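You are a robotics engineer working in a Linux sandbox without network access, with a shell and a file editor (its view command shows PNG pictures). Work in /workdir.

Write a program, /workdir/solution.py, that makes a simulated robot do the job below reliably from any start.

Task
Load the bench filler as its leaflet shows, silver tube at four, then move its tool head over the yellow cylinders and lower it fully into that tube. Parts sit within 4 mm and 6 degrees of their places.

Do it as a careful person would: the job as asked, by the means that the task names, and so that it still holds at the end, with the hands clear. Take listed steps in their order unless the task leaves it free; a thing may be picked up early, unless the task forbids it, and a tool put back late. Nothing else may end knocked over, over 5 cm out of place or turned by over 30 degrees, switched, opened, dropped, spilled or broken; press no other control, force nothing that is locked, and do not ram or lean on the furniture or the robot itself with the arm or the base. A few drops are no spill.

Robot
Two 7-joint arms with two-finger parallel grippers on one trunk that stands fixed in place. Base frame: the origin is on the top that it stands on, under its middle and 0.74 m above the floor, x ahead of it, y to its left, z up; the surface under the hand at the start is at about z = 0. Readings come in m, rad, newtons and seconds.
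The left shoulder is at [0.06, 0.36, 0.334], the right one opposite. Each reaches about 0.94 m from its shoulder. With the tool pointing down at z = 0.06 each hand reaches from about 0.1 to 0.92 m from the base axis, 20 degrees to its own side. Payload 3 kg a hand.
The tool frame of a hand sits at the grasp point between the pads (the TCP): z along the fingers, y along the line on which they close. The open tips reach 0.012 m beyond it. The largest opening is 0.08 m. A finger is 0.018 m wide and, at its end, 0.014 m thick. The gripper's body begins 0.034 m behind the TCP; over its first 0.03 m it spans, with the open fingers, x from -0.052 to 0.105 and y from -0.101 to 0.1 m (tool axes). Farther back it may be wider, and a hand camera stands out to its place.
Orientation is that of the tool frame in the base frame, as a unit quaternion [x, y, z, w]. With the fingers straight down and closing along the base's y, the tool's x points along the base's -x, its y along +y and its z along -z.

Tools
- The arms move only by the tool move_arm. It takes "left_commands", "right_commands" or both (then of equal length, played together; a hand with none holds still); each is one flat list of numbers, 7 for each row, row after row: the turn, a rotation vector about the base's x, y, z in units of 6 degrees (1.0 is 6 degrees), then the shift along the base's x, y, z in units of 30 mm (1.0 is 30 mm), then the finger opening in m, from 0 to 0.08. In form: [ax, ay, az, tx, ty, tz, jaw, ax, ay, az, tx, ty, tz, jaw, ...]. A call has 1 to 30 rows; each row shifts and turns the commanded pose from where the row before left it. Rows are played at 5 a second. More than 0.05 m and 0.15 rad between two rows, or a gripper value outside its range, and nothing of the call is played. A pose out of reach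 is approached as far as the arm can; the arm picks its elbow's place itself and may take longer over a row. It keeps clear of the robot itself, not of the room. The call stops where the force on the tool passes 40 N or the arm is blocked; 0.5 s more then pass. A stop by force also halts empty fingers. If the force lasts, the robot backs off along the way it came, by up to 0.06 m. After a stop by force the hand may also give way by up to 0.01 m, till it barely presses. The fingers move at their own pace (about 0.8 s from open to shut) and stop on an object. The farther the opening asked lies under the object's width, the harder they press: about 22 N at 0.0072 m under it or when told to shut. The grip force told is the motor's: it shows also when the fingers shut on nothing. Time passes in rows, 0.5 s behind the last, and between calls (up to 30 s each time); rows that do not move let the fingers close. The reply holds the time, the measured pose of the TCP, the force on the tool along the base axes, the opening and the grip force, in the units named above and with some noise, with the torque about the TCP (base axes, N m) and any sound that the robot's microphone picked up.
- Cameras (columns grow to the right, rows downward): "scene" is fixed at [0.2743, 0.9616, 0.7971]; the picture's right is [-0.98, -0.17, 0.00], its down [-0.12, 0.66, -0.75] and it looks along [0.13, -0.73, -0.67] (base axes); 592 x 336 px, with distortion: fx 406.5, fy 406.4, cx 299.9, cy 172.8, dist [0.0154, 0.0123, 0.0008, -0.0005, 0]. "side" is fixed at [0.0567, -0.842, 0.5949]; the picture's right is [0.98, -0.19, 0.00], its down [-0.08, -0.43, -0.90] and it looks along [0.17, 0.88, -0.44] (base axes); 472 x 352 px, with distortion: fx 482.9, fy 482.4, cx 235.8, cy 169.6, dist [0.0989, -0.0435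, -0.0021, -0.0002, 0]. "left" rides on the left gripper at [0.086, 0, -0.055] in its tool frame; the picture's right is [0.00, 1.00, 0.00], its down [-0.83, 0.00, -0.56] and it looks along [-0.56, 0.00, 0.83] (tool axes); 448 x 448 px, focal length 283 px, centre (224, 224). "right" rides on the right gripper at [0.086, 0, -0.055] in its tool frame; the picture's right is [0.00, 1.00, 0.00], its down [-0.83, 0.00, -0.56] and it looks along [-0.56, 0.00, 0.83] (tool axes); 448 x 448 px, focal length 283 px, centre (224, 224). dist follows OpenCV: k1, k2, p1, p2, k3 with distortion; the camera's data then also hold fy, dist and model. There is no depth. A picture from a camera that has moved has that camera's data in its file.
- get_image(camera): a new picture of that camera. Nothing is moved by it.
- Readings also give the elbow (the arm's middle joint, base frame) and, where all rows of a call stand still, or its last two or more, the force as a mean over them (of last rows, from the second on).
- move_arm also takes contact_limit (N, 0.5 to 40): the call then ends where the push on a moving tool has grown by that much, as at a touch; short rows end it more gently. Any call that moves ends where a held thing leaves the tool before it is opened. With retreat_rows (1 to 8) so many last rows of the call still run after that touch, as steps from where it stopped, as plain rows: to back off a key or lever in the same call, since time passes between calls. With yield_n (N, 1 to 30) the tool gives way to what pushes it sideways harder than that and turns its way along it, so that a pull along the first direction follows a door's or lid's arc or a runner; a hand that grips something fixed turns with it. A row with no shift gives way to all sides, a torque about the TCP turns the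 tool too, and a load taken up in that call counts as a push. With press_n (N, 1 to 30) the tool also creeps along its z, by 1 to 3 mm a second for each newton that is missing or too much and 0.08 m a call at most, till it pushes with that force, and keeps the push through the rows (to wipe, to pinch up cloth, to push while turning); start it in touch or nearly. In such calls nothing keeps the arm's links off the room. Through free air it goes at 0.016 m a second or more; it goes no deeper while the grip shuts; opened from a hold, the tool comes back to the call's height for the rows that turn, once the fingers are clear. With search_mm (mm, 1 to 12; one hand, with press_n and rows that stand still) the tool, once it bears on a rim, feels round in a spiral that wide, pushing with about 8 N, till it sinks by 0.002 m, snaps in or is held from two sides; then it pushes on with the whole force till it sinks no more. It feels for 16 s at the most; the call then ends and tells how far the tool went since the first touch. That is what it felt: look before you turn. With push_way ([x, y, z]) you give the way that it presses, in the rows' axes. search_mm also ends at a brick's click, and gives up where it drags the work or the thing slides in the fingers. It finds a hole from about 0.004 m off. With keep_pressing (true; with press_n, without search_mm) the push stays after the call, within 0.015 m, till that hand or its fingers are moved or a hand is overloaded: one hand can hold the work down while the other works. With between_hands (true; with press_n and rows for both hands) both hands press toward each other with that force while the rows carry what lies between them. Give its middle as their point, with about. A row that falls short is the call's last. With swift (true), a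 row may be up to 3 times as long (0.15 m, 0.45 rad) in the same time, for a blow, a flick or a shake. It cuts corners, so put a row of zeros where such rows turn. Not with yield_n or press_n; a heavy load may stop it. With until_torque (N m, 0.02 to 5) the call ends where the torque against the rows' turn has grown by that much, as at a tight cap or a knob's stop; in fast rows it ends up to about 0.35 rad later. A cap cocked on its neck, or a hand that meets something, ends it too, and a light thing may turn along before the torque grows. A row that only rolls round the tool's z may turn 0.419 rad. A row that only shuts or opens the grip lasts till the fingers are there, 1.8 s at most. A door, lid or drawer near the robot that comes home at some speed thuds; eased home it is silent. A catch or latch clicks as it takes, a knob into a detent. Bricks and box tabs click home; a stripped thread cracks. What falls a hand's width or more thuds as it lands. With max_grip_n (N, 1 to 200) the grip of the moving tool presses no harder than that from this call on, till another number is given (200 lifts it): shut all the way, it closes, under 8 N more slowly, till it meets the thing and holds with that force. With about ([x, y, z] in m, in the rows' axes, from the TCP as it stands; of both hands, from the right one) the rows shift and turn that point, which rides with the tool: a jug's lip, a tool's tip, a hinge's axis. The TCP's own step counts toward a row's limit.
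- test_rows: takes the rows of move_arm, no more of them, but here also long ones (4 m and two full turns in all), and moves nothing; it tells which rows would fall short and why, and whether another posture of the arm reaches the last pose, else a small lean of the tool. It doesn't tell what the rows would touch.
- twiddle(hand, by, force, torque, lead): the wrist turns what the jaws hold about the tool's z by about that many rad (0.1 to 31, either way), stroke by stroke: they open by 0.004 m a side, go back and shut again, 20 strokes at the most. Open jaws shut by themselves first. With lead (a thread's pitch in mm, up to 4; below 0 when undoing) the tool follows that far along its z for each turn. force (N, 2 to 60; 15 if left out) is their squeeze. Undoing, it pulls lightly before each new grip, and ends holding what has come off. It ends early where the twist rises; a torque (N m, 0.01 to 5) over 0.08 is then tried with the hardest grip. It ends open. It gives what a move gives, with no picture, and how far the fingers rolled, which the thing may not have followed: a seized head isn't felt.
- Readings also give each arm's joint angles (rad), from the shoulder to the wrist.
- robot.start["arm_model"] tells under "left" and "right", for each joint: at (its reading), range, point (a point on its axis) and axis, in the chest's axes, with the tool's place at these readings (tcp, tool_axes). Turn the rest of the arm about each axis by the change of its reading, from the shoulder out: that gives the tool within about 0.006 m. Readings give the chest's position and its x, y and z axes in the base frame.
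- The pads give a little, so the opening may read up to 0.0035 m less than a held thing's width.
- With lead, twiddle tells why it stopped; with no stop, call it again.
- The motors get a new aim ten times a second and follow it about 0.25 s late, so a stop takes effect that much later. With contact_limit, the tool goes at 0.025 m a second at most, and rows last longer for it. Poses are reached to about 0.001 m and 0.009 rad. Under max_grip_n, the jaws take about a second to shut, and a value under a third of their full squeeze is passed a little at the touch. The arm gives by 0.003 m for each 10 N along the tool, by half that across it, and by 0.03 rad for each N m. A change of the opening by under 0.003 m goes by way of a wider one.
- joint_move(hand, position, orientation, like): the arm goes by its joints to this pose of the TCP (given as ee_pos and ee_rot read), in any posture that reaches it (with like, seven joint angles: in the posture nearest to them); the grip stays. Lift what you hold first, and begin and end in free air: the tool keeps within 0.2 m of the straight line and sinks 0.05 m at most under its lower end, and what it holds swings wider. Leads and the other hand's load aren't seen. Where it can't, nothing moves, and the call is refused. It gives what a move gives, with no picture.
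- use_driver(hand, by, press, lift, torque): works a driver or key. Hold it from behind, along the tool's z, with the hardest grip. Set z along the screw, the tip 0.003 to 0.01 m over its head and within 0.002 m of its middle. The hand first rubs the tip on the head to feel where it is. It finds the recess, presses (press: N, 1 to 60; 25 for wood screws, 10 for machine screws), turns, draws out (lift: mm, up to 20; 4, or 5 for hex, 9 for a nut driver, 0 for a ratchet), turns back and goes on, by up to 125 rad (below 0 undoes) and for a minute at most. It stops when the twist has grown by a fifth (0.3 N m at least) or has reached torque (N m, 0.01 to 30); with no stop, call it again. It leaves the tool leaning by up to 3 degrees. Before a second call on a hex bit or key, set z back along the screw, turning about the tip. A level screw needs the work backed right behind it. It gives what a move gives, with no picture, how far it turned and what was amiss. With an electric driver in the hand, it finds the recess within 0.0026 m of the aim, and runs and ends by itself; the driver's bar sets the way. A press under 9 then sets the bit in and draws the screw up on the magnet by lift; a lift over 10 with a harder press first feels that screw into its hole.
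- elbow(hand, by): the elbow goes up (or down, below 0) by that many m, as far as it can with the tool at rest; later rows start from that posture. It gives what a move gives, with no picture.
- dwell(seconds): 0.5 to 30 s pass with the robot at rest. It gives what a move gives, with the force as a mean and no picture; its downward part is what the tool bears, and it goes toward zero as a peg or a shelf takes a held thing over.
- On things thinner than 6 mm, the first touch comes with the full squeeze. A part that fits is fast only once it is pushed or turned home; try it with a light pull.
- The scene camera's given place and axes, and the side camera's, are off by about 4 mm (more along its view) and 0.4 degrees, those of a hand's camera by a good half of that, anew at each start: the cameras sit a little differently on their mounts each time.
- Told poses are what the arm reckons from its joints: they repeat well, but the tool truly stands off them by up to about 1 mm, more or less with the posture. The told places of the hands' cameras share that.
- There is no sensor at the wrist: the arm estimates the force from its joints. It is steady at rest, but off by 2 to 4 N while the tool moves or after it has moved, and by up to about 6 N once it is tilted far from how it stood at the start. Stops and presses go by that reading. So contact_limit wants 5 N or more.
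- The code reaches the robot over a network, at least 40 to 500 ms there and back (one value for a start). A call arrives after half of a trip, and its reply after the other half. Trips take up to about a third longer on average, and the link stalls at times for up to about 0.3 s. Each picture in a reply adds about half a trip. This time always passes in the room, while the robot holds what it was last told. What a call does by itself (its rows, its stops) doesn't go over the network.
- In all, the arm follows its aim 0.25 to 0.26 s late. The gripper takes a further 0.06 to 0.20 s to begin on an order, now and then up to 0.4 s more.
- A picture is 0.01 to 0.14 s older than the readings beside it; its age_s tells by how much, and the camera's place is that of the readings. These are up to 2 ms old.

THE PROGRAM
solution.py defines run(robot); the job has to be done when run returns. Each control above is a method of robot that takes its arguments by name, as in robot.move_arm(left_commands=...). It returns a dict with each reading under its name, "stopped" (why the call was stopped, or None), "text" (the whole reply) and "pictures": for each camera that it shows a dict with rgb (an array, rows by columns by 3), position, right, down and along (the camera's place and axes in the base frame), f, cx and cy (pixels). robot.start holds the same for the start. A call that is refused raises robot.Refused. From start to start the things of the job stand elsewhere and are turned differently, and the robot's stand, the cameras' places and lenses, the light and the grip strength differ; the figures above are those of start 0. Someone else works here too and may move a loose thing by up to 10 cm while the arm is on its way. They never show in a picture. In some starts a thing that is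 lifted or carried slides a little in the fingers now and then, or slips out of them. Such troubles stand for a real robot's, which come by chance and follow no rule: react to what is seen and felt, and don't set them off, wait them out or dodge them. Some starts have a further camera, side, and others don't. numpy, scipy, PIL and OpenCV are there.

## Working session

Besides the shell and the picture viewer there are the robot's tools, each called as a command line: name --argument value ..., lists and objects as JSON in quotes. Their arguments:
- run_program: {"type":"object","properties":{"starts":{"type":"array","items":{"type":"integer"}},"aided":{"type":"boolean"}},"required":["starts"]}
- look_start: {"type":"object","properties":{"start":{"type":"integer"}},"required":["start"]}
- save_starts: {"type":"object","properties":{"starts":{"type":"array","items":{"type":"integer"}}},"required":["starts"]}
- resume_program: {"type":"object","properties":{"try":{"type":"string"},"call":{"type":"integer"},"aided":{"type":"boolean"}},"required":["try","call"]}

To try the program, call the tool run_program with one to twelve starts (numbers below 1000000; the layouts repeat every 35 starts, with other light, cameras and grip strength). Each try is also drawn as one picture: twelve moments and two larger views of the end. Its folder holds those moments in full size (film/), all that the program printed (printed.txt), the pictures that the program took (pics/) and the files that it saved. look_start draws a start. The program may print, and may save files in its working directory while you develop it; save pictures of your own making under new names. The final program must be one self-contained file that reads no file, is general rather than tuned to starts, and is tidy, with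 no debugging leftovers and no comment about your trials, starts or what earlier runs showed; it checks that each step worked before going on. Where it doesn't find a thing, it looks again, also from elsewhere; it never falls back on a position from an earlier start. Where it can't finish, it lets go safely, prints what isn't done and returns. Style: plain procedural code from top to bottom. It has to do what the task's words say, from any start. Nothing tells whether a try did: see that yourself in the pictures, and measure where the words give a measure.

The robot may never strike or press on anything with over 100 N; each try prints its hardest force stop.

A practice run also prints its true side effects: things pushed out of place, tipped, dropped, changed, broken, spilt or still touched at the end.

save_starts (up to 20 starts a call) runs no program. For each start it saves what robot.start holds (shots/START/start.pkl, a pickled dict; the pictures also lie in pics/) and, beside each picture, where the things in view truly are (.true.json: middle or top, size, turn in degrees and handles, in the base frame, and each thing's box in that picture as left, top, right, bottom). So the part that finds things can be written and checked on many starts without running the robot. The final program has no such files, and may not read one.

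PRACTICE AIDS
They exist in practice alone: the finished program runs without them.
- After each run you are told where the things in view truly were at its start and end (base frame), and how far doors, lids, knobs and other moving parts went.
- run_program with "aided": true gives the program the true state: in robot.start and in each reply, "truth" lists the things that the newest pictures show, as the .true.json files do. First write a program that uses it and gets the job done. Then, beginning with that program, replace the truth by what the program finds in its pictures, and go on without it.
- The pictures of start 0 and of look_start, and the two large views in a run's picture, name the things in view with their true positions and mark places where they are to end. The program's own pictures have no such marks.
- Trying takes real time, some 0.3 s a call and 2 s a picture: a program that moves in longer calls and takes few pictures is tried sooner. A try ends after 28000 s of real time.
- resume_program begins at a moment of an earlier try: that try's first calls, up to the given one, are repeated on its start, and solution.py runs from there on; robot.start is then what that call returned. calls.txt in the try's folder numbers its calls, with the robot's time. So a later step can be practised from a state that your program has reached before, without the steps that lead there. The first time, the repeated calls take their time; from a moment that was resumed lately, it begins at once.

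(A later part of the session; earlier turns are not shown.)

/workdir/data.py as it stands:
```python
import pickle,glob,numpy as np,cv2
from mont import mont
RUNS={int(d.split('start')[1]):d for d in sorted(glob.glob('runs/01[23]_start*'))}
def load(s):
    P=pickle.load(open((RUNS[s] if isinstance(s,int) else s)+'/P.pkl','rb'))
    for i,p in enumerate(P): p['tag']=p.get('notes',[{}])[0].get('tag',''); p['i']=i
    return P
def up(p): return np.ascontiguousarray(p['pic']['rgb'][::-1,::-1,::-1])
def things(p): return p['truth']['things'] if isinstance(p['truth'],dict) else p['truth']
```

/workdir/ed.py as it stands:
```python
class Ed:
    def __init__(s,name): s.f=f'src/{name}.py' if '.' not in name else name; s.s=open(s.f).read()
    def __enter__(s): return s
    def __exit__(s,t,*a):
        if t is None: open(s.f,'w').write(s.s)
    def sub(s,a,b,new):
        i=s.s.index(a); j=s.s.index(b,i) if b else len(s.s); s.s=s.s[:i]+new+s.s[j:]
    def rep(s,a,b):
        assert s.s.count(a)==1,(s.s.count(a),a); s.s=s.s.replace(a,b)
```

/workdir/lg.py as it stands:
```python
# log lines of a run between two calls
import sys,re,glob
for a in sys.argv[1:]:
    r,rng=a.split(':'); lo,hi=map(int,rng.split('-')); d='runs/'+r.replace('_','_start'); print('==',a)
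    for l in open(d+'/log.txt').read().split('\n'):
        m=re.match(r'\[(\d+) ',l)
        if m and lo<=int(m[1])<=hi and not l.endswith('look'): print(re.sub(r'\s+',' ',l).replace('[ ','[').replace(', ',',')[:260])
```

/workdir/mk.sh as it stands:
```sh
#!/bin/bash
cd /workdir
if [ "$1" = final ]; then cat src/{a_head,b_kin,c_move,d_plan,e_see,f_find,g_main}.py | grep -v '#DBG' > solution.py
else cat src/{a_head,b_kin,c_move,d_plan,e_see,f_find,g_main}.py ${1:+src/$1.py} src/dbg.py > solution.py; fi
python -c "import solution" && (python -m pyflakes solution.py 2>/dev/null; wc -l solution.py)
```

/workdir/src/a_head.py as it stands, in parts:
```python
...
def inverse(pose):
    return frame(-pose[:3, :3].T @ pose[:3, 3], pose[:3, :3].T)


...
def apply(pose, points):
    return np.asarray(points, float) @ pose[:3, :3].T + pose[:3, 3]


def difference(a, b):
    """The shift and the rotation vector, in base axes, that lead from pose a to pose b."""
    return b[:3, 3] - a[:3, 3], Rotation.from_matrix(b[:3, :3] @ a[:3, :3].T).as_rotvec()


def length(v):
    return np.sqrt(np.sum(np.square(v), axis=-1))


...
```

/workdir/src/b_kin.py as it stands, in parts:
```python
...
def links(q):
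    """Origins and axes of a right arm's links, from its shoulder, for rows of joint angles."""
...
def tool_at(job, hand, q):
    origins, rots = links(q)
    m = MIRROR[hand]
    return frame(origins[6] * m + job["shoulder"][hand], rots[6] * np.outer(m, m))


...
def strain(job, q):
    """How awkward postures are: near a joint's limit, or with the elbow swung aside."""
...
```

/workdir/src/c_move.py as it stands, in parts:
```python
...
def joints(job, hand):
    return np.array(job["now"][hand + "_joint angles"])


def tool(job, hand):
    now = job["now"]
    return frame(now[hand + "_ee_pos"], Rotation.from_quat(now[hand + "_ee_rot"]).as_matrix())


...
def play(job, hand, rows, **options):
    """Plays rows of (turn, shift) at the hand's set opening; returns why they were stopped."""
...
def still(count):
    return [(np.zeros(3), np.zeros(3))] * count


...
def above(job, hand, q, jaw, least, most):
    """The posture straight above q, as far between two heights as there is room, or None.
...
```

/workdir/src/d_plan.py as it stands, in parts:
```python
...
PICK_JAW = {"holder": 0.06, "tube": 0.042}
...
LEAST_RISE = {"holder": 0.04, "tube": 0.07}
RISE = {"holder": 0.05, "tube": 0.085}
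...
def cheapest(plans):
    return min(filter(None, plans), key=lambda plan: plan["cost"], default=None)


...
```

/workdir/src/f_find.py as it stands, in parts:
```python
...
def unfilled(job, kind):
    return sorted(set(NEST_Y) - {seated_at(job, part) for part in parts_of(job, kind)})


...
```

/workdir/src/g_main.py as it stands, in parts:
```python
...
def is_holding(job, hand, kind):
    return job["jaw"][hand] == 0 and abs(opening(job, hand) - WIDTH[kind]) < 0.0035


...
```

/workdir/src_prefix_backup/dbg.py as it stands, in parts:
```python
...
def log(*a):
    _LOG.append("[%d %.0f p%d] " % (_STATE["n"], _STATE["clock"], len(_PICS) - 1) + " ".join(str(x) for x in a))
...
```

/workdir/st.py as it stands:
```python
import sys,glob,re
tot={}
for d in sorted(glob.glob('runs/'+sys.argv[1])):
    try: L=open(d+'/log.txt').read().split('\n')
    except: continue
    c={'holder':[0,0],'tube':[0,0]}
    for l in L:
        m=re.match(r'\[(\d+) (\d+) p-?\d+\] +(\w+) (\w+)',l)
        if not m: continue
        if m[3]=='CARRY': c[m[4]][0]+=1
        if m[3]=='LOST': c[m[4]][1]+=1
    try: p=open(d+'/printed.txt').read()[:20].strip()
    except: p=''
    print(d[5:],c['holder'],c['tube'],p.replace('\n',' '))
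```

run_program --starts '[35,47,48,41,62,51,60,61,63,64,65,66]' --aided true

```text
start 35: the program ran to its end; ended at 540 s after 366 calls; force stops 0; side effects: none; picture: runs/031_start35/film.png
truly, at the start (base frame, m): small yellow cylinder middle [0.234, -0.029, 0.035], turned -133.0 degrees; short black tube middle [0.239, 0.52, 0.063], turned -90.0 degrees; small yellow cylinder middle [0.166, -0.184, 0.035], turned -36.0 degrees; short black tube middle [0.471, 0.52, 0.063], turned -90.0 degrees; small yellow cylinder middle [0.348, -0.165, 0.035], turned -67.0 degrees; short black tube middle [0.355, 0.52, 0.063], turned -90.0 degrees; small yellow cylinder middle [0.333, -0.257, 0.035], turned 77.0 degrees; short silver tube middle [0.297, 0.52, 0.063], turned -90.0 degrees; small yellow cylinder middle [0.432, -0.17, 0.035], turned -88.0 degrees; short black tube middle [0.413, 0.52, 0.063], turned -90.0 degrees; filler carriage middle [0.415, 0.4, 0.182], slid to 0.0 (shut 0.0, open 0.407); filler tool head middle [0.361, 0.4, 0.249], slid to 0.0 (shut 0.0, open 0.04); hose chart middle [0.624, -0.59, 0.133], turned -90.0 degrees; blue hose plug middle [0.375, -0.48, 0.008], turned -90.0 degrees; yellow hose plug middle [0.375, -0.42, 0.008], turned -90.0 degrees; blue hose plug middle [0.375, -0.56, 0.008], turned -90.0 degrees
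truly, at the end (base frame, m): small yellow cylinder middle [0.359, 0.298, 0.051], turned 0.0 degrees; short black tube middle [0.36, 0.144, 0.086], turned -135.0 degrees; small yellow cylinder middle [0.36, -0.007, 0.051], turned 90.0 degrees; short black tube middle [0.359, 0.298, 0.086], turned -165.0 degrees; small yellow cylinder middle [0.36, 0.221, 0.051], turned 90.0 degrees; short black tube middle [0.36, -0.007, 0.086], turned -150.0 degrees; small yellow cylinder middle [0.359, 0.069, 0.051], turned 90.0 degrees; short silver tube middle [0.359, 0.068, 0.086], turned -135.0 degrees; small yellow cylinder middle [0.359, 0.145, 0.051], turned -90.0 degrees; short black tube middle [0.36, 0.221, 0.086], turned 180.0 degrees
truly, parts that move: filler carriage slides from 0 (shut) to 407 (open) mm: 0 at the start, 0 to 331.3 on the way, 331.3 at the end; filler tool head slides from 0 (shut) to 40 (open) mm: 0 at the start, 0 to 40 on the way, 40 at the end
Done: the filler is loaded and its head is down in the silver tube.

start 47: the program ran to its end; ended at 612 s after 390 calls; force stops 0; side effects: none; picture: runs/031_start47/film.png
truly, at the start (base frame, m): small yellow cylinder middle [0.115, -0.155, 0.035], turned -155.0 degrees; short black tube middle [0.239, 0.52, 0.063], turned -90.0 degrees; small yellow cylinder middle [0.221, -0.27, 0.035], turned 0.0 degrees; short black tube middle [0.471, 0.52, 0.063], turned -90.0 degrees; small yellow cylinder middle [0.208, -0.113, 0.035], turned 112.0 degrees; short black tube middle [0.355, 0.52, 0.063], turned -90.0 degrees; small yellow cylinder middle [0.397, -0.21, 0.035], turned 28.0 degrees; short silver tube middle [0.297, 0.52, 0.063], turned -90.0 degrees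; small yellow cylinder middle [0.42, -0.115, 0.035], turned -80.0 degrees; short black tube middle [0.413, 0.52, 0.063], turned -90.0 degrees; filler tool head middle [0.361, 0.4, 0.249], slid to 0.0 (shut 0.0, open 0.04); filler carriage middle [0.415, 0.4, 0.182], slid to 0.0 (shut 0.0, open 0.407); yellow hose plug middle [0.375, -0.34, 0.008], turned -90.0 degrees; yellow hose plug middle [0.375, -0.42, 0.008], turned -90.0 degrees; blue hose plug middle [0.375, -0.48, 0.008], turned -90.0 degrees; hose chart middle [0.624, -0.59, 0.133], turned -90.0 degrees
truly, at the end (base frame, m): small yellow cylinder middle [0.359, 0.069, 0.051], turned -90.0 degrees; short black tube middle [0.359, 0.145, 0.086], turned -135.0 degrees; small yellow cylinder middle [0.361, -0.006, 0.051], turned 180.0 degrees; short black tube middle [0.36, 0.298, 0.086], turned -165.0 degrees; small yellow cylinder middle [0.359, 0.221, 0.051], turned -90.0 degrees; short black tube middle [0.361, -0.006, 0.086], turned -139.0 degrees; small yellow cylinder middle [0.359, 0.145, 0.051], turned 90.0 degrees; short silver tube middle [0.36, 0.069, 0.086], turned -118.0 degrees; small yellow cylinder middle [0.36, 0.297, 0.051], turned -90.0 degrees; short black tube middle [0.36, 0.221, 0.086], turned -167.0 degrees
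truly, parts that move: filler tool head slides from 0 (shut) to 40 (open) mm: 0 at the start, 0 to 40 on the way, 40 at the end; filler carriage slides from 0 (shut) to 407 (open) mm: 0 at the start, 0 to 331.4 on the way, 331.4 at the end
Done: the filler is loaded and its head is down in the silver tube.

start 48: the program ran to its end; ended at 563 s after 369 calls; force stops 0; side effects: none; picture: runs/031_start48/film.png
truly, at the start (base frame, m): small yellow cylinder middle [0.217, 0.003, 0.035], turned -79.0 degrees; short black tube middle [0.239, 0.52, 0.063], turned -90.0 degrees; small yellow cylinder middle [0.179, -0.171, 0.035], turned -157.0 degrees; short black tube middle [0.471, 0.52, 0.063], turned -90.0 degrees; small yellow cylinder middle [0.324, -0.131, 0.035], turned -153.0 degrees; short black tube middle [0.355, 0.52, 0.063], turned -90.0 degrees; small yellow cylinder middle [0.332, -0.278, 0.035], turned -22.0 degrees; short silver tube middle [0.297, 0.52, 0.063], turned -90.0 degrees; small yellow cylinder middle [0.429, -0.168, 0.035], turned 104.0 degrees; short black tube middle [0.413, 0.52, 0.063], turned -90.0 degrees; filler tool head middle [0.361, 0.4, 0.249], slid to 0.0 (shut 0.0, open 0.04); filler carriage middle [0.415, 0.4, 0.182], slid to 0.0 (shut 0.0, open 0.407); hose chart middle [0.624, -0.59, 0.133], turned -90.0 degrees; yellow hose plug middle [0.375, -0.42, 0.008], turned -90.0 degrees; yellow hose plug middle [0.375, -0.34, 0.008], turned -90.0 degrees; blue hose plug middle [0.375, -0.48, 0.008], turned -90.0 degrees
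truly, at the end (base frame, m): small yellow cylinder middle [0.359, 0.297, 0.051], turned 0.0 degrees; short black tube middle [0.36, 0.144, 0.086], turned -135.0 degrees; small yellow cylinder middle [0.359, 0.068, 0.051], turned 0.0 degrees; short black tube middle [0.359, 0.298, 0.086], turned -167.0 degrees; small yellow cylinder middle [0.359, 0.221, 0.051], turned 0.0 degrees; short black tube middle [0.36, -0.007, 0.086], turned -140.0 degrees; small yellow cylinder middle [0.36, -0.007, 0.051], turned 90.0 degrees; short silver tube middle [0.359, 0.069, 0.086], turned -133.0 degrees; small yellow cylinder middle [0.36, 0.144, 0.051], turned -180.0 degrees; short black tube middle [0.359, 0.221, 0.086], turned -180.0 degrees
truly, parts that move: filler tool head slides from 0 (shut) to 40 (open) mm: 0 at the start, 0 to 40 on the way, 40 at the end; filler carriage slides from 0 (shut) to 407 (open) mm: 0 at the start, 0 to 331.3 on the way, 331.3 at the end
Done: the filler is loaded and its head is down in the silver tube.

start 41: the program ran to its end; ended at 538 s after 364 calls; force stops 0; side effects: none; picture: runs/031_start41/film.png
truly, at the start (base frame, m): small yellow cylinder middle [0.235, -0.109, 0.035], turned 3.0 degrees; short black tube middle [0.239, 0.47, 0.063], turned -90.0 degrees; small yellow cylinder middle [0.219, -0.222, 0.035], turned 163.0 degrees; short black tube middle [0.471, 0.47, 0.063], turned -90.0 degrees; small yellow cylinder middle [0.343, -0.175, 0.035], turned -91.0 degrees; short black tube middle [0.355, 0.47, 0.063], turned -90.0 degrees; small yellow cylinder middle [0.324, -0.282, 0.035], turned -113.0 degrees; short silver tube middle [0.297, 0.47, 0.063], turned -90.0 degrees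; small yellow cylinder middle [0.428, -0.194, 0.035], turned -97.0 degrees; short black tube middle [0.413, 0.47, 0.063], turned -90.0 degrees; filler tool head middle [0.361, 0.35, 0.249], slid to 0.0 (shut 0.0, open 0.04); filler carriage middle [0.415, 0.35, 0.182], slid to 0.0 (shut 0.0, open 0.407); yellow hose plug middle [0.375, -0.39, 0.008], turned -90.0 degrees; yellow hose plug middle [0.375, -0.47, 0.008], turned -90.0 degrees; yellow air hose middle [0.27, -0.43, 0.003]; blue hose plug middle [0.375, -0.53, 0.008], turned -90.0 degrees
truly, at the end (base frame, m): small yellow cylinder middle [0.361, 0.247, 0.051], turned 90.0 degrees; short black tube middle [0.359, 0.095, 0.086], turned -120.0 degrees; small yellow cylinder middle [0.36, 0.095, 0.051], turned -90.0 degrees; short black tube middle [0.362, 0.247, 0.086], turned -165.0 degrees; small yellow cylinder middle [0.359, 0.171, 0.051], turned 90.0 degrees; short black tube middle [0.36, -0.057, 0.086], turned -150.0 degrees; small yellow cylinder middle [0.36, -0.058, 0.051], turned -90.0 degrees; short silver tube middle [0.359, 0.019, 0.086], turned -135.0 degrees; small yellow cylinder middle [0.359, 0.018, 0.051], turned -90.0 degrees; short black tube middle [0.36, 0.171, 0.086], turned -165.0 degrees
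truly, parts that move: filler tool head slides from 0 (shut) to 40 (open) mm: 0 at the start, 0 to 40 on the way, 40 at the end; filler carriage slides from 0 (shut) to 407 (open) mm: 0 at the start, 0 to 331.4 on the way, 331.3 at the end
Done: the filler is loaded and its head is down in the silver tube.

start 62: the program ran to its end; ended at 586 s after 366 calls; force stops 0; side effects: none; picture: runs/031_start62/film.png
truly, at the start (base frame, m): small yellow cylinder middle [0.091, -0.111, 0.035], turned 176.0 degrees; short black tube middle [0.239, 0.47, 0.063], turned -90.0 degrees; small yellow cylinder middle [0.136, -0.2, 0.035], turned 122.0 degrees; short black tube middle [0.471, 0.47, 0.063], turned -90.0 degrees; small yellow cylinder middle [0.254, -0.184, 0.035], turned -62.0 degrees; short black tube middle [0.355, 0.47, 0.063], turned -90.0 degrees; small yellow cylinder middle [0.344, -0.252, 0.035], turned 24.0 degrees; short silver tube middle [0.297, 0.47, 0.063], turned -90.0 degrees; small yellow cylinder middle [0.413, -0.156, 0.035], turned 82.0 degrees; short black tube middle [0.413, 0.47, 0.063], turned -90.0 degrees; filler tool head middle [0.361, 0.35, 0.249], slid to 0.0 (shut 0.0, open 0.04); filler carriage middle [0.415, 0.35, 0.182], slid to 0.0 (shut 0.0, open 0.407); yellow hose plug middle [0.375, -0.47, 0.008], turned -90.0 degrees; yellow hose plug middle [0.375, -0.39, 0.008], turned -90.0 degrees; blue hose plug middle [0.375, -0.53, 0.008], turned -90.0 degrees; hose chart middle [0.624, -0.64, 0.133], turned -90.0 degrees
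truly, at the end (base frame, m): small yellow cylinder middle [0.36, 0.094, 0.051], turned -90.0 degrees; short black tube middle [0.36, 0.095, 0.086], turned -120.0 degrees; small yellow cylinder middle [0.361, -0.056, 0.051], turned -90.0 degrees; short black tube middle [0.36, 0.248, 0.086], turned -165.0 degrees; small yellow cylinder middle [0.36, 0.171, 0.051], turned 90.0 degrees; short black tube middle [0.36, -0.056, 0.086], turned -120.0 degrees; small yellow cylinder middle [0.36, 0.019, 0.051], turned 90.0 degrees; short silver tube middle [0.361, 0.019, 0.086], turned -135.0 degrees; small yellow cylinder middle [0.36, 0.248, 0.051], turned 90.0 degrees; short black tube middle [0.359, 0.17, 0.086], turned -165.0 degrees
truly, parts that move: filler tool head slides from 0 (shut) to 40 (open) mm: 0 at the start, 0 to 40 on the way, 40 at the end; filler carriage slides from 0 (shut) to 407 (open) mm: 0 at the start, 0 to 331.2 on the way, 331.2 at the end
Done: the filler is loaded and its head is down in the silver tube.

start 51: the program ran to its end; ended at 633 s after 390 calls; force stops 0; side effects: none; picture: runs/031_start51/film.png
truly, at the start (base frame, m): small yellow cylinder middle [0.201, 0.04, 0.035], turned -165.0 degrees; short black tube middle [0.239, 0.57, 0.063], turned -90.0 degrees; small yellow cylinder middle [0.254, -0.101, 0.035], turned 19.0 degrees; short black tube middle [0.471, 0.57, 0.063], turned -90.0 degrees; small yellow cylinder middle [0.353, -0.08, 0.035], turned -75.0 degrees; short black tube middle [0.355, 0.57, 0.063], turned -90.0 degrees; small yellow cylinder middle [0.344, -0.214, 0.035], turned 37.0 degrees; short silver tube middle [0.297, 0.57, 0.063], turned -90.0 degrees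; small yellow cylinder middle [0.442, -0.114, 0.035], turned -58.0 degrees; short black tube middle [0.413, 0.57, 0.063], turned -90.0 degrees; yellow hose plug middle [0.375, -0.29, 0.008], turned -90.0 degrees; filler leaflet middle [0.615, 0.022, 0.133], turned -89.0 degrees; filler carriage middle [0.415, 0.45, 0.182], slid to 0.0 (shut 0.0, open 0.407); yellow hose plug middle [0.375, -0.37, 0.008], turned -90.0 degrees; filler tool head middle [0.361, 0.45, 0.249], slid to 0.0 (shut 0.0, open 0.04); blue hose plug middle [0.375, -0.43, 0.008], turned -90.0 degrees
truly, at the end (base frame, m): small yellow cylinder middle [0.36, 0.347, 0.051], turned -90.0 degrees; short black tube middle [0.359, 0.043, 0.086], turned -150.0 degrees; small yellow cylinder middle [0.36, 0.195, 0.051], turned 90.0 degrees; short black tube middle [0.36, 0.347, 0.086], turned -165.0 degrees; small yellow cylinder middle [0.359, 0.271, 0.051], turned 90.0 degrees; short black tube middle [0.36, 0.195, 0.086], turned -168.0 degrees; small yellow cylinder middle [0.359, 0.043, 0.051], turned -180.0 degrees; short silver tube middle [0.36, 0.119, 0.086], turned -118.0 degrees; small yellow cylinder middle [0.36, 0.118, 0.051], turned 90.0 degrees; short black tube middle [0.36, 0.27, 0.086], turned 180.0 degrees
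truly, parts that move: filler carriage slides from 0 (shut) to 407 (open) mm: 0 at the start, 0 to 331.5 on the way, 331.3 at the end; filler tool head slides from 0 (shut) to 40 (open) mm: 0 at the start, 0 to 40 on the way, 40 at the end
Done: the filler is loaded and its head is down in the silver tube.

start 60: the program ran to its end; ended at 622 s after 355 calls; force stops 0; side effects: none; picture: runs/031_start60/film.png
truly, at the start (base frame, m): small yellow cylinder middle [0.192, 0.115, 0.035], turned 162.0 degrees; short black tube middle [0.239, 0.67, 0.063], turned -90.0 degrees; small yellow cylinder middle [0.217, -0.051, 0.035], turned -59.0 degrees; short black tube middle [0.471, 0.67, 0.063], turned -90.0 degrees; small yellow cylinder middle [0.327, 0.045, 0.035], turned -20.0 degrees; short black tube middle [0.355, 0.67, 0.063], turned -90.0 degrees; small yellow cylinder middle [0.312, -0.086, 0.035], turned -136.0 degrees; short silver tube middle [0.297, 0.67, 0.063], turned -90.0 degrees; small yellow cylinder middle [0.444, 0.014, 0.035], turned -98.0 degrees; short black tube middle [0.413, 0.67, 0.063], turned -90.0 degrees; filler tool head middle [0.361, 0.55, 0.249], slid to 0.0 (shut 0.0, open 0.04); filler carriage middle [0.415, 0.55, 0.182], slid to 0.0 (shut 0.0, open 0.407); filler leaflet middle [0.605, 0.092, 0.133], turned -90.0 degrees; hose chart middle [0.624, -0.44, 0.133], turned -90.0 degrees; yellow hose plug middle [0.375, -0.19, 0.008], turned -90.0 degrees; yellow hose plug middle [0.375, -0.27, 0.008], turned -90.0 degrees
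truly, at the end (base frame, m): small yellow cylinder middle [0.36, 0.37, 0.051], turned 90.0 degrees; short black tube middle [0.361, 0.144, 0.086], turned -180.0 degrees; small yellow cylinder middle [0.36, 0.218, 0.051], turned 0.0 degrees; short black tube middle [0.36, 0.446, 0.086], turned -122.0 degrees; small yellow cylinder middle [0.36, 0.446, 0.051], turned -180.0 degrees; short black tube middle [0.359, 0.294, 0.086], turned -180.0 degrees; small yellow cylinder middle [0.361, 0.144, 0.051], turned -90.0 degrees; short silver tube middle [0.36, 0.218, 0.086], turned 170.0 degrees; small yellow cylinder middle [0.36, 0.295, 0.051], turned -90.0 degrees; short black tube middle [0.36, 0.37, 0.086], turned -180.0 degrees
truly, parts that move: filler tool head slides from 0 (shut) to 40 (open) mm: 0 at the start, 0 to 40 on the way, 40 at the end; filler carriage slides from 0 (shut) to 407 (open) mm: 0 at the start, 0 to 331.4 on the way, 331 at the end
Done: the filler is loaded and its head is down in the silver tube.

start 61: the program ran to its end; ended at 836 s after 439 calls; force stops 0; side effects: bf tube3 on the floor; picture: runs/031_start61/film.png
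truly, at the start (base frame, m): small yellow cylinder middle [0.189, -0.056, 0.035], turned -169.0 degrees; short black tube middle [0.239, 0.57, 0.063], turned -90.0 degrees; small yellow cylinder middle [0.238, -0.136, 0.035], turned -97.0 degrees; short black tube middle [0.471, 0.57, 0.063], turned -90.0 degrees; small yellow cylinder middle [0.352, -0.077, 0.035], turned -73.0 degrees; short black tube middle [0.355, 0.57, 0.063], turned -90.0 degrees; small yellow cylinder middle [0.378, -0.222, 0.035], turned 76.0 degrees; short silver tube middle [0.297, 0.57, 0.063], turned -90.0 degrees; small yellow cylinder middle [0.437, -0.072, 0.035], turned -91.0 degrees; short black tube middle [0.413, 0.57, 0.063], turned -90.0 degrees; filler tool head middle [0.361, 0.45, 0.249], slid to 0.0 (shut 0.0, open 0.04); filler carriage middle [0.415, 0.45, 0.182], slid to 0.0 (shut 0.0, open 0.407); yellow hose plug middle [0.375, -0.29, 0.008], turned -90.0 degrees; yellow hose plug middle [0.375, -0.37, 0.008], turned -90.0 degrees; blue hose plug middle [0.375, -0.43, 0.008], turned -90.0 degrees; hose chart middle [0.624, -0.54, 0.133], turned -90.0 degrees
truly, at the end (base frame, m): small yellow cylinder middle [0.359, 0.195, 0.051], turned -90.0 degrees; short black tube middle [0.36, 0.043, 0.086], turned -180.0 degrees; small yellow cylinder middle [0.36, 0.119, 0.051], turned 90.0 degrees; short black tube middle [0.36, 0.347, 0.086], turned -165.0 degrees; small yellow cylinder middle [0.36, 0.347, 0.051], turned 90.0 degrees; short black tube middle [0.36, 0.196, 0.086], turned 150.0 degrees; small yellow cylinder middle [0.36, 0.043, 0.051], turned 89.0 degrees; short silver tube middle [-0.421, -0.057, -0.727], turned -27.0 degrees; small yellow cylinder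 middle [0.36, 0.271, 0.051], turned -90.0 degrees; short black tube middle [0.36, 0.271, 0.086], turned 180.0 degrees; filler tool head middle [0.361, 0.45, 0.249], slid to 0.0 (shut 0.0, open 0.04); filler carriage middle [0.415, 0.45, 0.182], slid to 0.0 (shut 0.0, open 0.407)
truly, parts that move: filler tool head slides from 0 (shut) to 40 (open) mm: 0 at the start, 0 to 0 on the way, 0 at the end; filler carriage slides from 0 (shut) to 407 (open) mm: 0 at the start, 0 to 0 on the way, 0 at the end
Not done: setting the tubes into the holders; sliding the head to four; lowering the head into the silver tube

start 63: the program ran to its end; ended at 649 s after 354 calls; force stops 0; side effects: none; picture: runs/031_start63/film.png
truly, at the start (base frame, m): small yellow cylinder middle [0.147, 0.065, 0.035], turned 60.0 degrees; short black tube middle [0.239, 0.57, 0.063], turned -90.0 degrees; small yellow cylinder middle [0.263, -0.212, 0.035], turned 94.0 degrees; short black tube middle [0.471, 0.57, 0.063], turned -90.0 degrees; small yellow cylinder middle [0.24, -0.034, 0.035], turned -129.0 degrees; short black tube middle [0.355, 0.57, 0.063], turned -90.0 degrees; small yellow cylinder middle [0.401, -0.192, 0.035], turned -102.0 degrees; short silver tube middle [0.297, 0.57, 0.063], turned -90.0 degrees; small yellow cylinder middle [0.346, -0.095, 0.035], turned 97.0 degrees; short black tube middle [0.413, 0.57, 0.063], turned -90.0 degrees; filler carriage middle [0.415, 0.45, 0.182], slid to 0.0 (shut 0.0, open 0.407); hose chart middle [0.624, -0.54, 0.133], turned -90.0 degrees; filler tool head middle [0.361, 0.45, 0.249], slid to 0.0 (shut 0.0, open 0.04); yellow hose plug middle [0.375, -0.29, 0.008], turned -90.0 degrees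; yellow hose plug middle [0.375, -0.37, 0.008], turned -90.0 degrees; blue hose plug middle [0.375, -0.43, 0.008], turned -90.0 degrees
truly, at the end (base frame, m): small yellow cylinder middle [0.36, 0.347, 0.051], turned 180.0 degrees; short black tube middle [0.359, 0.043, 0.086], turned 165.0 degrees; small yellow cylinder middle [0.36, 0.043, 0.051], turned 90.0 degrees; short black tube middle [0.36, 0.347, 0.086], turned -165.0 degrees; small yellow cylinder middle [0.36, 0.271, 0.051], turned 0.0 degrees; short black tube middle [0.36, 0.193, 0.086], turned -165.0 degrees; small yellow cylinder middle [0.36, 0.119, 0.051], turned -90.0 degrees; short silver tube middle [0.36, 0.119, 0.086], turned -165.0 degrees; small yellow cylinder middle [0.36, 0.194, 0.051], turned 90.0 degrees; short black tube middle [0.36, 0.271, 0.086], turned -180.0 degrees
truly, parts that move: filler carriage slides from 0 (shut) to 407 (open) mm: 0 at the start, 0 to 331.3 on the way, 331.1 at the end; filler tool head slides from 0 (shut) to 40 (open) mm: 0 at the start, 0 to 40 on the way, 40 at the end
Done: the filler is loaded and its head is down in the silver tube.

start 64: the program ran to its end; ended at 978 s after 470 calls; force stops 0; side effects: none; picture: runs/031_start64/film.png
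truly, at the start (base frame, m): small yellow cylinder middle [0.225, 0.059, 0.035], turned 12.0 degrees; short black tube middle [0.239, 0.67, 0.063], turned -90.0 degrees; small yellow cylinder middle [0.145, -0.08, 0.035], turned 4.0 degrees; short black tube middle [0.471, 0.67, 0.063], turned -90.0 degrees; small yellow cylinder middle [0.355, 0.009, 0.035], turned 160.0 degrees; short black tube middle [0.355, 0.67, 0.063], turned -90.0 degrees; small yellow cylinder middle [0.297, -0.087, 0.035], turned 170.0 degrees; short silver tube middle [0.297, 0.67, 0.063], turned -90.0 degrees; small yellow cylinder middle [0.446, -0.044, 0.035], turned 132.0 degrees; short black tube middle [0.413, 0.67, 0.063], turned -90.0 degrees; filler leaflet middle [0.607, 0.161, 0.133], turned -92.0 degrees; filler tool head middle [0.361, 0.55, 0.249], slid to 0.0 (shut 0.0, open 0.04); filler carriage middle [0.415, 0.55, 0.182], slid to 0.0 (shut 0.0, open 0.407); hose chart middle [0.624, -0.44, 0.133], turned -90.0 degrees; yellow hose plug middle [0.375, -0.19, 0.008], turned -90.0 degrees; yellow hose plug middle [0.375, -0.27, 0.008], turned -90.0 degrees
truly, at the end (base frame, m): small yellow cylinder middle [0.359, 0.371, 0.051], turned 0.0 degrees; short black tube middle [0.36, 0.143, 0.086], turned -180.0 degrees; small yellow cylinder middle [0.359, 0.143, 0.051], turned 90.0 degrees; short black tube middle [0.359, 0.447, 0.086], turned -120.0 degrees; small yellow cylinder middle [0.36, 0.447, 0.051], turned 0.0 degrees; short black tube middle [0.36, 0.295, 0.086], turned -180.0 degrees; small yellow cylinder middle [0.36, 0.22, 0.051], turned -90.0 degrees; short silver tube middle [0.361, 0.22, 0.086], turned -137.0 degrees; small yellow cylinder middle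 [0.36, 0.295, 0.051], turned 180.0 degrees; short black tube middle [0.359, 0.372, 0.086], turned -180.0 degrees
truly, parts that move: filler tool head slides from 0 (shut) to 40 (open) mm: 0 at the start, 0 to 40 on the way, 40 at the end; filler carriage slides from 0 (shut) to 407 (open) mm: 0 at the start, 0 to 331.3 on the way, 331 at the end
Done: the filler is loaded and its head is down in the silver tube.

start 65: the program ran to its end; ended at 1400 s after 675 calls; force stops 0; side effects: none; picture: runs/031_start65/film.png
truly, at the start (base frame, m): small yellow cylinder middle [0.244, 0.016, 0.035], turned -141.0 degrees; short black tube middle [0.239, 0.67, 0.063], turned -90.0 degrees; small yellow cylinder middle [0.147, -0.126, 0.035], turned 8.0 degrees; short black tube middle [0.471, 0.67, 0.063], turned -90.0 degrees; small yellow cylinder middle [0.367, 0.031, 0.035], turned -120.0 degrees; short black tube middle [0.355, 0.67, 0.063], turned -90.0 degrees; small yellow cylinder middle [0.373, -0.125, 0.035], turned -116.0 degrees; short silver tube middle [0.297, 0.67, 0.063], turned -90.0 degrees; small yellow cylinder middle [0.465, 0.056, 0.035], turned 27.0 degrees; short black tube middle [0.413, 0.67, 0.063], turned -90.0 degrees; filler tool head middle [0.361, 0.55, 0.249], slid to 0.0 (shut 0.0, open 0.04); filler carriage middle [0.415, 0.55, 0.182], slid to 0.0 (shut 0.0, open 0.407); hose chart middle [0.624, -0.44, 0.133], turned -90.0 degrees; yellow hose plug middle [0.375, -0.19, 0.008], turned -90.0 degrees; yellow hose plug middle [0.375, -0.27, 0.008], turned -90.0 degrees; blue hose plug middle [0.375, -0.33, 0.008], turned -90.0 degrees
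truly, at the end (base frame, m): small yellow cylinder middle [0.36, 0.294, 0.051], turned -180.0 degrees; short black tube middle [0.361, 0.143, 0.086], turned -177.0 degrees; small yellow cylinder middle [0.361, 0.143, 0.051], turned 90.0 degrees; short black tube middle [0.359, 0.447, 0.086], turned -131.0 degrees; small yellow cylinder middle [0.36, 0.447, 0.051], turned 0.0 degrees; short black tube middle [0.359, 0.295, 0.086], turned -165.0 degrees; small yellow cylinder middle [0.36, 0.218, 0.051], turned -90.0 degrees; short silver tube middle [0.359, 0.218, 0.086], turned -176.0 degrees; small yellow cylinder middle [0.359, 0.37, 0.051], turned -90.0 degrees; short black tube middle [0.359, 0.371, 0.086], turned -165.0 degrees
truly, parts that move: filler tool head slides from 0 (shut) to 40 (open) mm: 0 at the start, 0 to 40 on the way, 40 at the end; filler carriage slides from 0 (shut) to 407 (open) mm: 0 at the start, 0 to 331.7 on the way, 331 at the end
Done: the filler is loaded and its head is down in the silver tube.

start 66: the program ran to its end; ended at 566 s after 357 calls; force stops 0; side effects: none; picture: runs/031_start66/film.png
truly, at the start (base frame, m): small yellow cylinder middle [0.242, -0.1, 0.035], turned 161.0 degrees; short black tube middle [0.239, 0.57, 0.063], turned -90.0 degrees; small yellow cylinder middle [0.271, -0.21, 0.035], turned 111.0 degrees; short black tube middle [0.471, 0.57, 0.063], turned -90.0 degrees; small yellow cylinder middle [0.344, -0.058, 0.035], turned -136.0 degrees; short black tube middle [0.355, 0.57, 0.063], turned -90.0 degrees; small yellow cylinder middle [0.416, -0.183, 0.035], turned -116.0 degrees; short silver tube middle [0.297, 0.57, 0.063], turned -90.0 degrees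; small yellow cylinder middle [0.443, -0.05, 0.035], turned 171.0 degrees; short black tube middle [0.413, 0.57, 0.063], turned -90.0 degrees; filler tool head middle [0.361, 0.45, 0.249], slid to 0.0 (shut 0.0, open 0.04); filler carriage middle [0.415, 0.45, 0.182], slid to 0.0 (shut 0.0, open 0.407); hose chart middle [0.624, -0.54, 0.133], turned -90.0 degrees; yellow hose plug middle [0.375, -0.37, 0.008], turned -90.0 degrees; yellow hose plug middle [0.375, -0.29, 0.008], turned -90.0 degrees; blue hose plug middle [0.375, -0.43, 0.008], turned -90.0 degrees
truly, at the end (base frame, m): small yellow cylinder middle [0.36, 0.194, 0.051], turned -90.0 degrees; short black tube middle [0.359, 0.043, 0.086], turned -150.0 degrees; small yellow cylinder middle [0.36, 0.043, 0.051], turned 90.0 degrees; short black tube middle [0.36, 0.348, 0.086], turned -167.0 degrees; small yellow cylinder middle [0.36, 0.347, 0.051], turned 0.0 degrees; short black tube middle [0.359, 0.194, 0.086], turned -166.0 degrees; small yellow cylinder middle [0.36, 0.119, 0.051], turned -90.0 degrees; short silver tube middle [0.359, 0.119, 0.086], turned 180.0 degrees; small yellow cylinder middle [0.36, 0.271, 0.051], turned 90.0 degrees; short black tube middle [0.359, 0.272, 0.086], turned 180.0 degrees
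truly, parts that move: filler tool head slides from 0 (shut) to 40 (open) mm: 0 at the start, 0 to 40 on the way, 40 at the end; filler carriage slides from 0 (shut) to 407 (open) mm: 0 at the start, 0 to 331.3 on the way, 331.3 at the end
Done: the filler is loaded and its head is down in the silver tube.
```

```bash
cd /workdir; cat > tr2.sh <<'E'
#!/bin/bash
# compact story: drop the routine entries
python tr.py "$1" $2 | sed -E 's/p[0-9]+[bsy]\[-?[01],-?[0-9]+,(1[4-8]|[5-9]|10)\]t[0-9]+ ?//g' | cut -c1-${3:-700}
E
chmod +x tr2.sh; ./tr2.sh '031*'; python st.py '031*'
```

```text
== runs/031_start35 y0=0.40 Cl2[-1,37,11]>[0,-15] Cl1[-6,37,11]>[0,-8] Cl1[-12,37,11]>[0,0] Cl1[5,37,11]>[0,8] Cl2[11,37,11]>[0,15] slid@348 (2 looks) Done: th
== runs/031_start41 y0=0.35 Cl2[-1,37,11]>[0,-15] Cl1[-6,37,11]>[0,-8] Cl3[-12,37,11]>[0,0] Cl1[5,37,11]>[0,8] Cl2[11,38,11]>[0,15] slid@347 (2 looks) Done: th
== runs/031_start47 y0=0.40 Cl3[-12,38,11]>[0,-15] NOT FREE@196 Cl2[-1,38,11]>[0,-15] LOST@205 (5 looks)Cl2[-1,37,11]>[0,-15] Cl2[-6,38,11]>[0,-8] Cl1[-12,38,11]>[0,0] Cl2[5,37,11]>[0,8] Cl2[11,37,11]>[0,15] slid@372 (2 looks) Done: th
== runs/031_start48 y0=0.40 LOST@140 (13 looks)Cl2[-1,37,11]>[0,-15] Cl2[-6,37,11]>[0,-8] Cl1[-12,37,11]>[0,0] Cl1[5,37,11]>[0,8] Cl2[11,37,11]>[0,15] slid@351 (2 looks) Done: th
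== runs/031_start51 y0=0.45 LOST@46 LOST@100 LOST@132 LOST@167 (12 looks)Cl1[-12,38,11]>[0,-15] Cl1[-6,38,11]>[0,-8] Cl1[-1,38,11]>[0,0] Cl1[5,38,11]>[0,8] Cl2[11,38,11]>[0,15] slid@374 (2 looks) Done: th
== runs/031_start60 y0=0.55 REFUSED@ no route@70 Cl1[-12,37,11]>[0,-15] Cl1[-6,37,11]>[0,-8] Cl1[0,37,11]>[0,0] Cl1[5,37,11]>[0,8] Cl2[11,38,11]>[0,15] slid@333 (2 looks) Done: th
== runs/031_start61 y0=0.45 LOST@116 (12 looks)Cl2[-12,37,11]>[0,-15] Cl1[-6,38,11]>[0,-8] LOST@238 p50s[-78,-25,-73] (11 looks)Cl2[-1,38,11]>[0,0] Cl1[5,38,11]>[0,8] Cl2[11,38,11]>[0,15] (22 looks) Not done
== runs/031_start62 y0=0.35 Cl2[-1,37,11]>[0,-15] Cl1[-6,37,11]>[0,-8] Cl3[-12,37,11]>[0,0] Cl1[5,37,11]>[0,8] Cl2[11,38,11]>[0,15] slid@349 (2 looks) Done: th
== runs/031_start63 y0=0.45 Cl2[-12,37,11]>[0,-15] Cl1[-6,37,11]>[0,-8] Cl1[-1,37,11]>[0,0] Cl1[5,37,11]>[0,8] Cl2[11,38,11]>[0,15] slid@337 (2 looks) Done: th
== runs/031_start64 y0=0.55 REFUSED@ Cl1[-12,37,11]>[0,-15] Cl1[-6,37,11]>[0,-8] LOST@235 p47s[-5,28,2] (6 looks)slid@264 Cl4[-5,28,2]>[-10,-15] NO BYPASS@279 p56s[-13,-20,10] p57s[-13,-20,8] LOST@290 p58s[-13,-20,1] (6 looks)slid@321 Cl3[-15,-24,2]>[0,-8] REFUSED@ Cl1[-1,37,11]>[0,0] Cl1[5,37,11]>[0,8] Cl2[11,37,11]>[0,15] slid@444 (2 looks) Done: th
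== runs/031_start65 y0=0.55 LOST@43 REFUSED@ (12 looks)Cl1[-12,37,11]>[0,-15] Cl1[-6,37,11]>[0,-8] LOST@244 p48s[-17,20,1] (6 looks)slid@275 Pl-5[-18,18][2,3] (5 looks)Pl-9[-18,19][4,7] p63s[-15,23,1] (12 looks)slid@361 Cl3[-19,26,2]>[0,-8] LOST@376 (5 looks)Cl3[-19,26,2]>[0,-8] LOST@408 p84s[-8,14,1] (5 looks)Pl-2[-7,6][0,12] p91s[-7,25,1] (11 looks)Pl-6[-4,26][-12,0] p103s[-11,24,1] (5 looks)Cl2[-13,28,2]>[-13,-8] REFUSED@ p109s[-13,-8,14]t0 p110s[-13,-8,13]t2 Cr1[-13,-8,10]>[0,-8] p111s[-13,-8,6]t0 Cl2[-1,37,11]>[0,0] Cl1[5,37,11]>[0,8] Cl2[11,37,11]>[0,15] slid@649 (2 looks) Done: th
== runs/031_start66 y0=0.45 Cl2[-12,38,11]>[0,-15] Cl1[-6,38,11]>[0,-8] Cl1[-1,38,11]>[0,0] Cl1[5,38,11]>[0,8] Cl2[11,38,11]>[0,15] slid@340 (2 looks) Done: th
031_start35 [6, 0] [5, 0] Done: the filler is
031_start41 [6, 0] [5, 0] Done: the filler is
031_start47 [5, 0] [7, 1] Done: the filler is
031_start48 [7, 1] [5, 0] Done: the filler is
031_start51 [9, 4] [5, 0] Done: the filler is
031_start60 [5, 0] [5, 0] Done: the filler is
031_start61 [6, 1] [5, 1] Not done: setting th
031_start62 [5, 0] [5, 0] Done: the filler is
031_start63 [5, 0] [5, 0] Done: the filler is
031_start64 [6, 0] [7, 2] Done: the filler is
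031_start65 [7, 1] [9, 3] Done: the filler is
031_start66 [5, 0] [5, 0] Done: the filler is
```

```bash
cd /workdir; python lg.py 031_47:190-206 031_60:62-76 031_61:230-240 | cut -c1-200; cat src/exp8.py
```

```text
== 031_47:190-206
[190 270 p42] locate tube 4 seated 0.88 true [0.471,0.52,0.063] err [0. -0. -0.5] tilt 0.0/0 yaw 0.0
[190 270 p42] locate tube 4 seated 0.87 true [0.413,0.52,0.063] err [0.1 0. -0.5] tilt 0.0/0 yaw 0.0
[190 270 p42] locate tube 4 seated 0.90 true [0.355,0.52,0.063] err [-0.2 0.1 -0.5] tilt 0.0/0 yaw 0.0
[190 270 p42] locate tube 4 seated 0.78 true [0.297,0.52,0.063] err [-0.1 0.2 -0.5] tilt 0.0/0 yaw 0.0
[190 270 p42] locate tube 4 seated 0.92 true [0.239,0.52,0.063] err [-0.1 0.1 -0.5] tilt 0.0/0 yaw 0.0
[190 270 p42] FOUND 5 seated 4 0.88 shine 0.45 False [0.471 0.52 0.0625]
[190 270 p42] FOUND 6 seated 4 0.87 shine 0.47 False [0.4131 0.52 0.0625]
[190 270 p42] FOUND 7 seated 4 0.90 shine 0.50 False [0.3548 0.5201 0.0625]
[190 270 p42] FOUND 8 seated 4 0.78 shine 0.87 True [0.2969 0.5202 0.0625]
[190 270 p42] FOUND 9 seated 4 0.92 shine 0.55 False [0.2389 0.5201 0.0625]
[190 270 p42] CARRY tube 9 left cost 2.79 [0.2389 0.5201 0.107 ] [0.17 0.04 -0.98] to [0.3598 -0.0069 0.028 ] [0.34 -0.48 -0.88 2.83 2.5 -0.55 0.28]
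[192 276 p42] jm left [0.5186 0.5538 0.3817] qerr 0.005 [-0.183,-0.417,-0.276,2.566,1.225,0.513,-0.065]
[193 278 p42] jm left [0.2388 0.5201 0.177 ] qerr 0.007 [0.339,-0.482,-0.885,2.827,2.494,-0.552,0.291]
[196 280 p43] locate tube 1 seated 0.79 true [0.239,0.52,0.063] err [-0.7 0.1 -0.5] tilt 0.0/0 yaw 0.0
[196 280 p43] adjust [-0.5 -0. 0. ] [-0. 0. -0.]
[196 280 p43] NOT FREE [0.342 -0.48 -0.887 2.826 2.494 -0.553 0.29 ]
[196 280 p43] CARRY tube 7 left cost 2.08 [0.3548 0.5201 0.107 ] [0. 0. -1.] to [0.3598 -0.0069 0.028 ] [0.56 -0.88 -1.2 2.82 -0.99 1.03 -0.58]
[197 285 p43] jm left [0.38 0.6465 0.2479] qerr 0.011 [0.232,-0.688,-1.084,2.824,1.031,0.166,-0.182]
[198 288 p43] jm left [0.2956 0.589 0.2045] qerr 0.033 [0.108,-0.876,-1.272,2.831,-0.422,0.869,-0.663]
[199 290 p43] jm left [0.3548 0.5201 0.192 ] qerr 0.046 [0.531,-0.836,-1.171,2.827,-0.958,0.991,-0.604]
[202 292 p44] locate tube 1 seated 0.86 true [0.355,0.52,0.063] err [0.3 0.1 -0.5] tilt 0.0/0 yaw 0.0
[202 292 p44] adjust [0.5 0. -0. ] [-0. -0. -0.]
[204 297 p44] forget tube 7 [0.3553 0.5201 0.0625]
[205 299 p44] bypass 6 price 1.38
[205 299 p44] LOST tube [0.3543 0.5202 0.1913] 0.0
== 031_60:62-76
[62 100 p11] jm left [0.3996 0.3022 0.1465] qerr 0.027 [1.908,-0.248,-1.41,2.738,1.915,-0.419,1.073]
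[63 103 p11] jm left [0.3697 0.074 0.1868] qerr 0.025 [1.278,-0.194,-0.459,2.808,0.951,0.143,0.422]
[64 105 p11] jm left [0.1931 0.114 0.108 ] qerr 0.031 [0.628,-0.134,0.51,2.878,-0.024,0.719,-0.223]
[67 108 p12] locate holder 1 standing 0.90 true [0.192,0.115,0.035] err [0.2 -0.2 -0. ] tilt 0.0/0 yaw 0.1
[67 108 p12] adjust [-1. 0.9 -0. ] [-0. -0. 0.1]
[69 112 p12] forget holder 4 [0.1922 0.1148 0.035 ]
[70 114 p12] put plan cost 1.86 [-0.23 -0.15 -0.03 2.97 -1.73 0.09 -1.18]
[70 114 p12] no route left [0.62 -0.14 0.522 2.88 -0.014 0.721 -0.225] [-0.2338 -0.1479 -0.0342 2.9683 -1.7281 0.091 -1.1764]
[70 114 p12] put plan cost 4.00 [-0.23 -0.15 -0.03 2.97 -1.73 0.09 -1.18]
[71 133 p12] jm left [0.3068 0.1176 0.11 ] qerr 0.171 [-0.005,0.101,0.408,2.768,-1.808,-0.168,-1.218]
[72 134 p12] jm left [0.3745 0.3075 0.1255] qerr 0.021 [-0.243,-0.056,0.024,2.892,-1.747,-0.169,-1.354]
[73 135 p12] jm left [0.3597 0.3707 0.1141] qerr 0.025 [-0.253,-0.15,-0.014,2.972,-1.703,0.091,-1.201]
[75 137 p13] held share 0.95 change [0. 0.2 -0.2] [-0. -0. -0.2] true [0.36,0.371,0.091] err [0.1 -0.1 -0.4] tilt 0.1/0 yaw -0.2
[75 137 p13] target share 0.90 [0.1 0.1 0. ] [0.3598 0.3708 0.0159]
== 031_61:230-240
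[230 384 p48] jm left [0.3233 0.6157 0.1986] qerr 0.005 [-0.513,-0.264,-0.438,2.728,0.497,0.841,1.025]
[231 386 p48] jm left [0.2972 0.5699 0.1919] qerr 0.011 [-0.543,-0.435,-0.421,2.916,0.506,0.771,1.037]
[234 389 p49] locate tube 1 seated 0.88 true [0.297,0.57,0.063] err [-0. 0.1 -0.6] tilt 0.0/0 yaw 0.0
[234 389 p49] adjust [-0.2 0.2 -0. ] [-0. 0. -0.]
[236 395 p49] forget tube 9 [0.297 0.5701 0.0624]
[237 397 p49] bypass 5 price 0.94
[238 403 p49] TEXT joint_move None ['heard: thud']
[238 403 p49] jm left [0.2654 0.5096 0.3061] qerr 0.018 [-0.459,-0.728,-0.391,2.751,0.129,1.433,0.813]
[238 403 p49] LOST tube [0.2655 0.5096 0.3061] 0.0039
[239 404 p49] TEXT move_arm None ['heard: thud']
[240 406 p49] TEXT dwell None ['heard: thud,thud']

# ---- experiment: let each tube go once somewhere on its way, to practise the recovery
_plan_bypass, _swing_to, _drop = plan_bypass, swing_to, {"n": 0, "q": None}
def plan_bypass(job, hand, part, target):
    stops = list(_plan_bypass(job, hand, part, target))
    _drop["rng"] = rng = np.random.default_rng(int(job["now"]["clock"] * 1000))
    if stops and part["kind"] == "tube" and part["state"] == "seated" and _drop["n"] < 5 and is_holding(job, hand, "tube"):
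        w = length(np.diff(links(np.array([joints(job, hand)] + stops))[0][6], axis=0)) + 0.03
        _drop.update(q=stops[rng.choice(len(stops), p=w / w.sum())], n=_drop["n"] + 1)
    return stops
def swing_to(job, hand, q, *a):
    if q is not _drop["q"]:
        return _swing_to(job, hand, q, *a)
    q0 = joints(job, hand); rng = _drop["rng"]; L = length(links(q0)[0][6] - links(q)[0][6]); v = rng.uniform(0.06, 0.2)
    t0 = max(0, rng.uniform(0, 1) - 0.4 * v / L)
    if t0 * L > 0.01: _swing_to(job, hand, q0 + t0 * (q - q0))
    dt = min(v / 5 / L, 0.13 / max(length(difference(tool_at(job, hand, q0), tool_at(job, hand, q))[1]), 0.01))
    T = [tool_at(job, hand, q0 + min(1, t0 + k * dt) * (q - q0)) for k in range(5)]
    log("DROP", np.round(apply(inverse(job["filler"]), T[2][:3, 3]), 3), job["filler"][:3, 3])
    rows = [[*np.degrees(difference(T[i], T[i + 1])[1]) / 6, *difference(T[i], T[i + 1])[0] / 0.03, 0.032 * (i >= 1)] for i in range(4)]
    try: job["now"] = job["robot"].move_arm(**{hand + "_commands": np.ravel(rows).tolist()})
    except job["robot"].Refused: pass
    play(job, hand, still(2)); job["aim"][hand] = tool(job, hand)
    return False
STEPS = STEPS[:3]
```

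```bash
cd /workdir; python - <<'E'
from ed import Ed
with Ed('d_plan') as e:
    e.rep('''    for cost, hand, pose, q in sorted(options, key=lambda option: option[0]):
        hover = above(job, hand, q, PICK_JAW[kind], LEAST_RISE[kind], RISE[kind])
        if hover is not None:
            return {"part": part, "target": target, "hand": hand, "pose": pose, "hover": hover,
                    "cost": cost}
    return None
''','''    for cost, hand, pose, q in sorted(options, key=lambda option: option[0]):
        if plans and cheapest(plans)["cost"] <= cost:
            break
        hover = above(job, hand, q, PICK_JAW[kind], LEAST_RISE[kind], RISE[kind])
        if hover is not None:
            plans.append({"part": part, "target": target, "hand": hand, "pose": pose, "hover": hover,
                          "cost": cost + max(0, strain(job, hover) - strain(job, q)) / 3})
    return cheapest(plans)
''')
    e.rep('''    kind, options = part["kind"], []
    sweep''','''    kind, options, plans = part["kind"], [], []
    sweep''')
E
cat > src/exp11.py <<'E'

# ---- experiment: let holders go somewhere on their way, to practise the recovery
_route, _swing_to, _drop = route, swing_to, {"n": 0, "q": None}
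def route(job, hand, goal, solids, load):
    stops = _route(job, hand, goal, solids, load)
    _drop["rng"] = rng = np.random.default_rng(int(job["now"]["clock"] * 1000))
    if stops and load is not None and _drop["n"] <= 5 - len(unfilled(job, "holder")) and is_holding(job, hand, "holder"):
        w = length(np.diff(links(np.array([joints(job, hand)] + stops))[0][6], axis=0)) + 0.01
        _drop.update(q=stops[rng.choice(len(stops), p=w / w.sum())], n=_drop["n"] + 1)
    return stops
def swing_to(job, hand, q, *a):
    if q is not _drop["q"]:
        return _swing_to(job, hand, q, *a)
    _drop["q"] = None
    q0 = joints(job, hand); rng = _drop["rng"]; L = length(links(q0)[0][6] - links(q)[0][6]) + 1e-3; v = rng.uniform(0.08, 0.22)
    t0 = max(0, rng.uniform(0, 1) - 0.4 * v / L)
    if t0 * L > 0.01: _swing_to(job, hand, q0 + t0 * (q - q0))
    dt = min(v / 5 / L, 0.13 / max(length(difference(tool_at(job, hand, q0), tool_at(job, hand, q))[1]), 0.01))
    T = [tool_at(job, hand, q0 + min(1, t0 + k * dt) * (q - q0)) for k in range(5)]
    log("DROP", np.round(apply(inverse(job["filler"]), T[2][:3, 3]), 3), job["filler"][:3, 3])
    rows = [[*np.degrees(difference(T[i], T[i + 1])[1]) / 6, *difference(T[i], T[i + 1])[0] / 0.03, 0.052 * (i >= 1)] for i in range(4)]
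    try: job["now"] = job["robot"].move_arm(**{hand + "_commands": np.ravel(rows).tolist()})
    except job["robot"].Refused: pass
    play(job, hand, still(2)); job["aim"][hand] = tool(job, hand)
    return _swing_to(job, hand, q, *a)
STEPS = STEPS[:2]
E
./mk.sh exp11
```

```text
2326 solution.py
```

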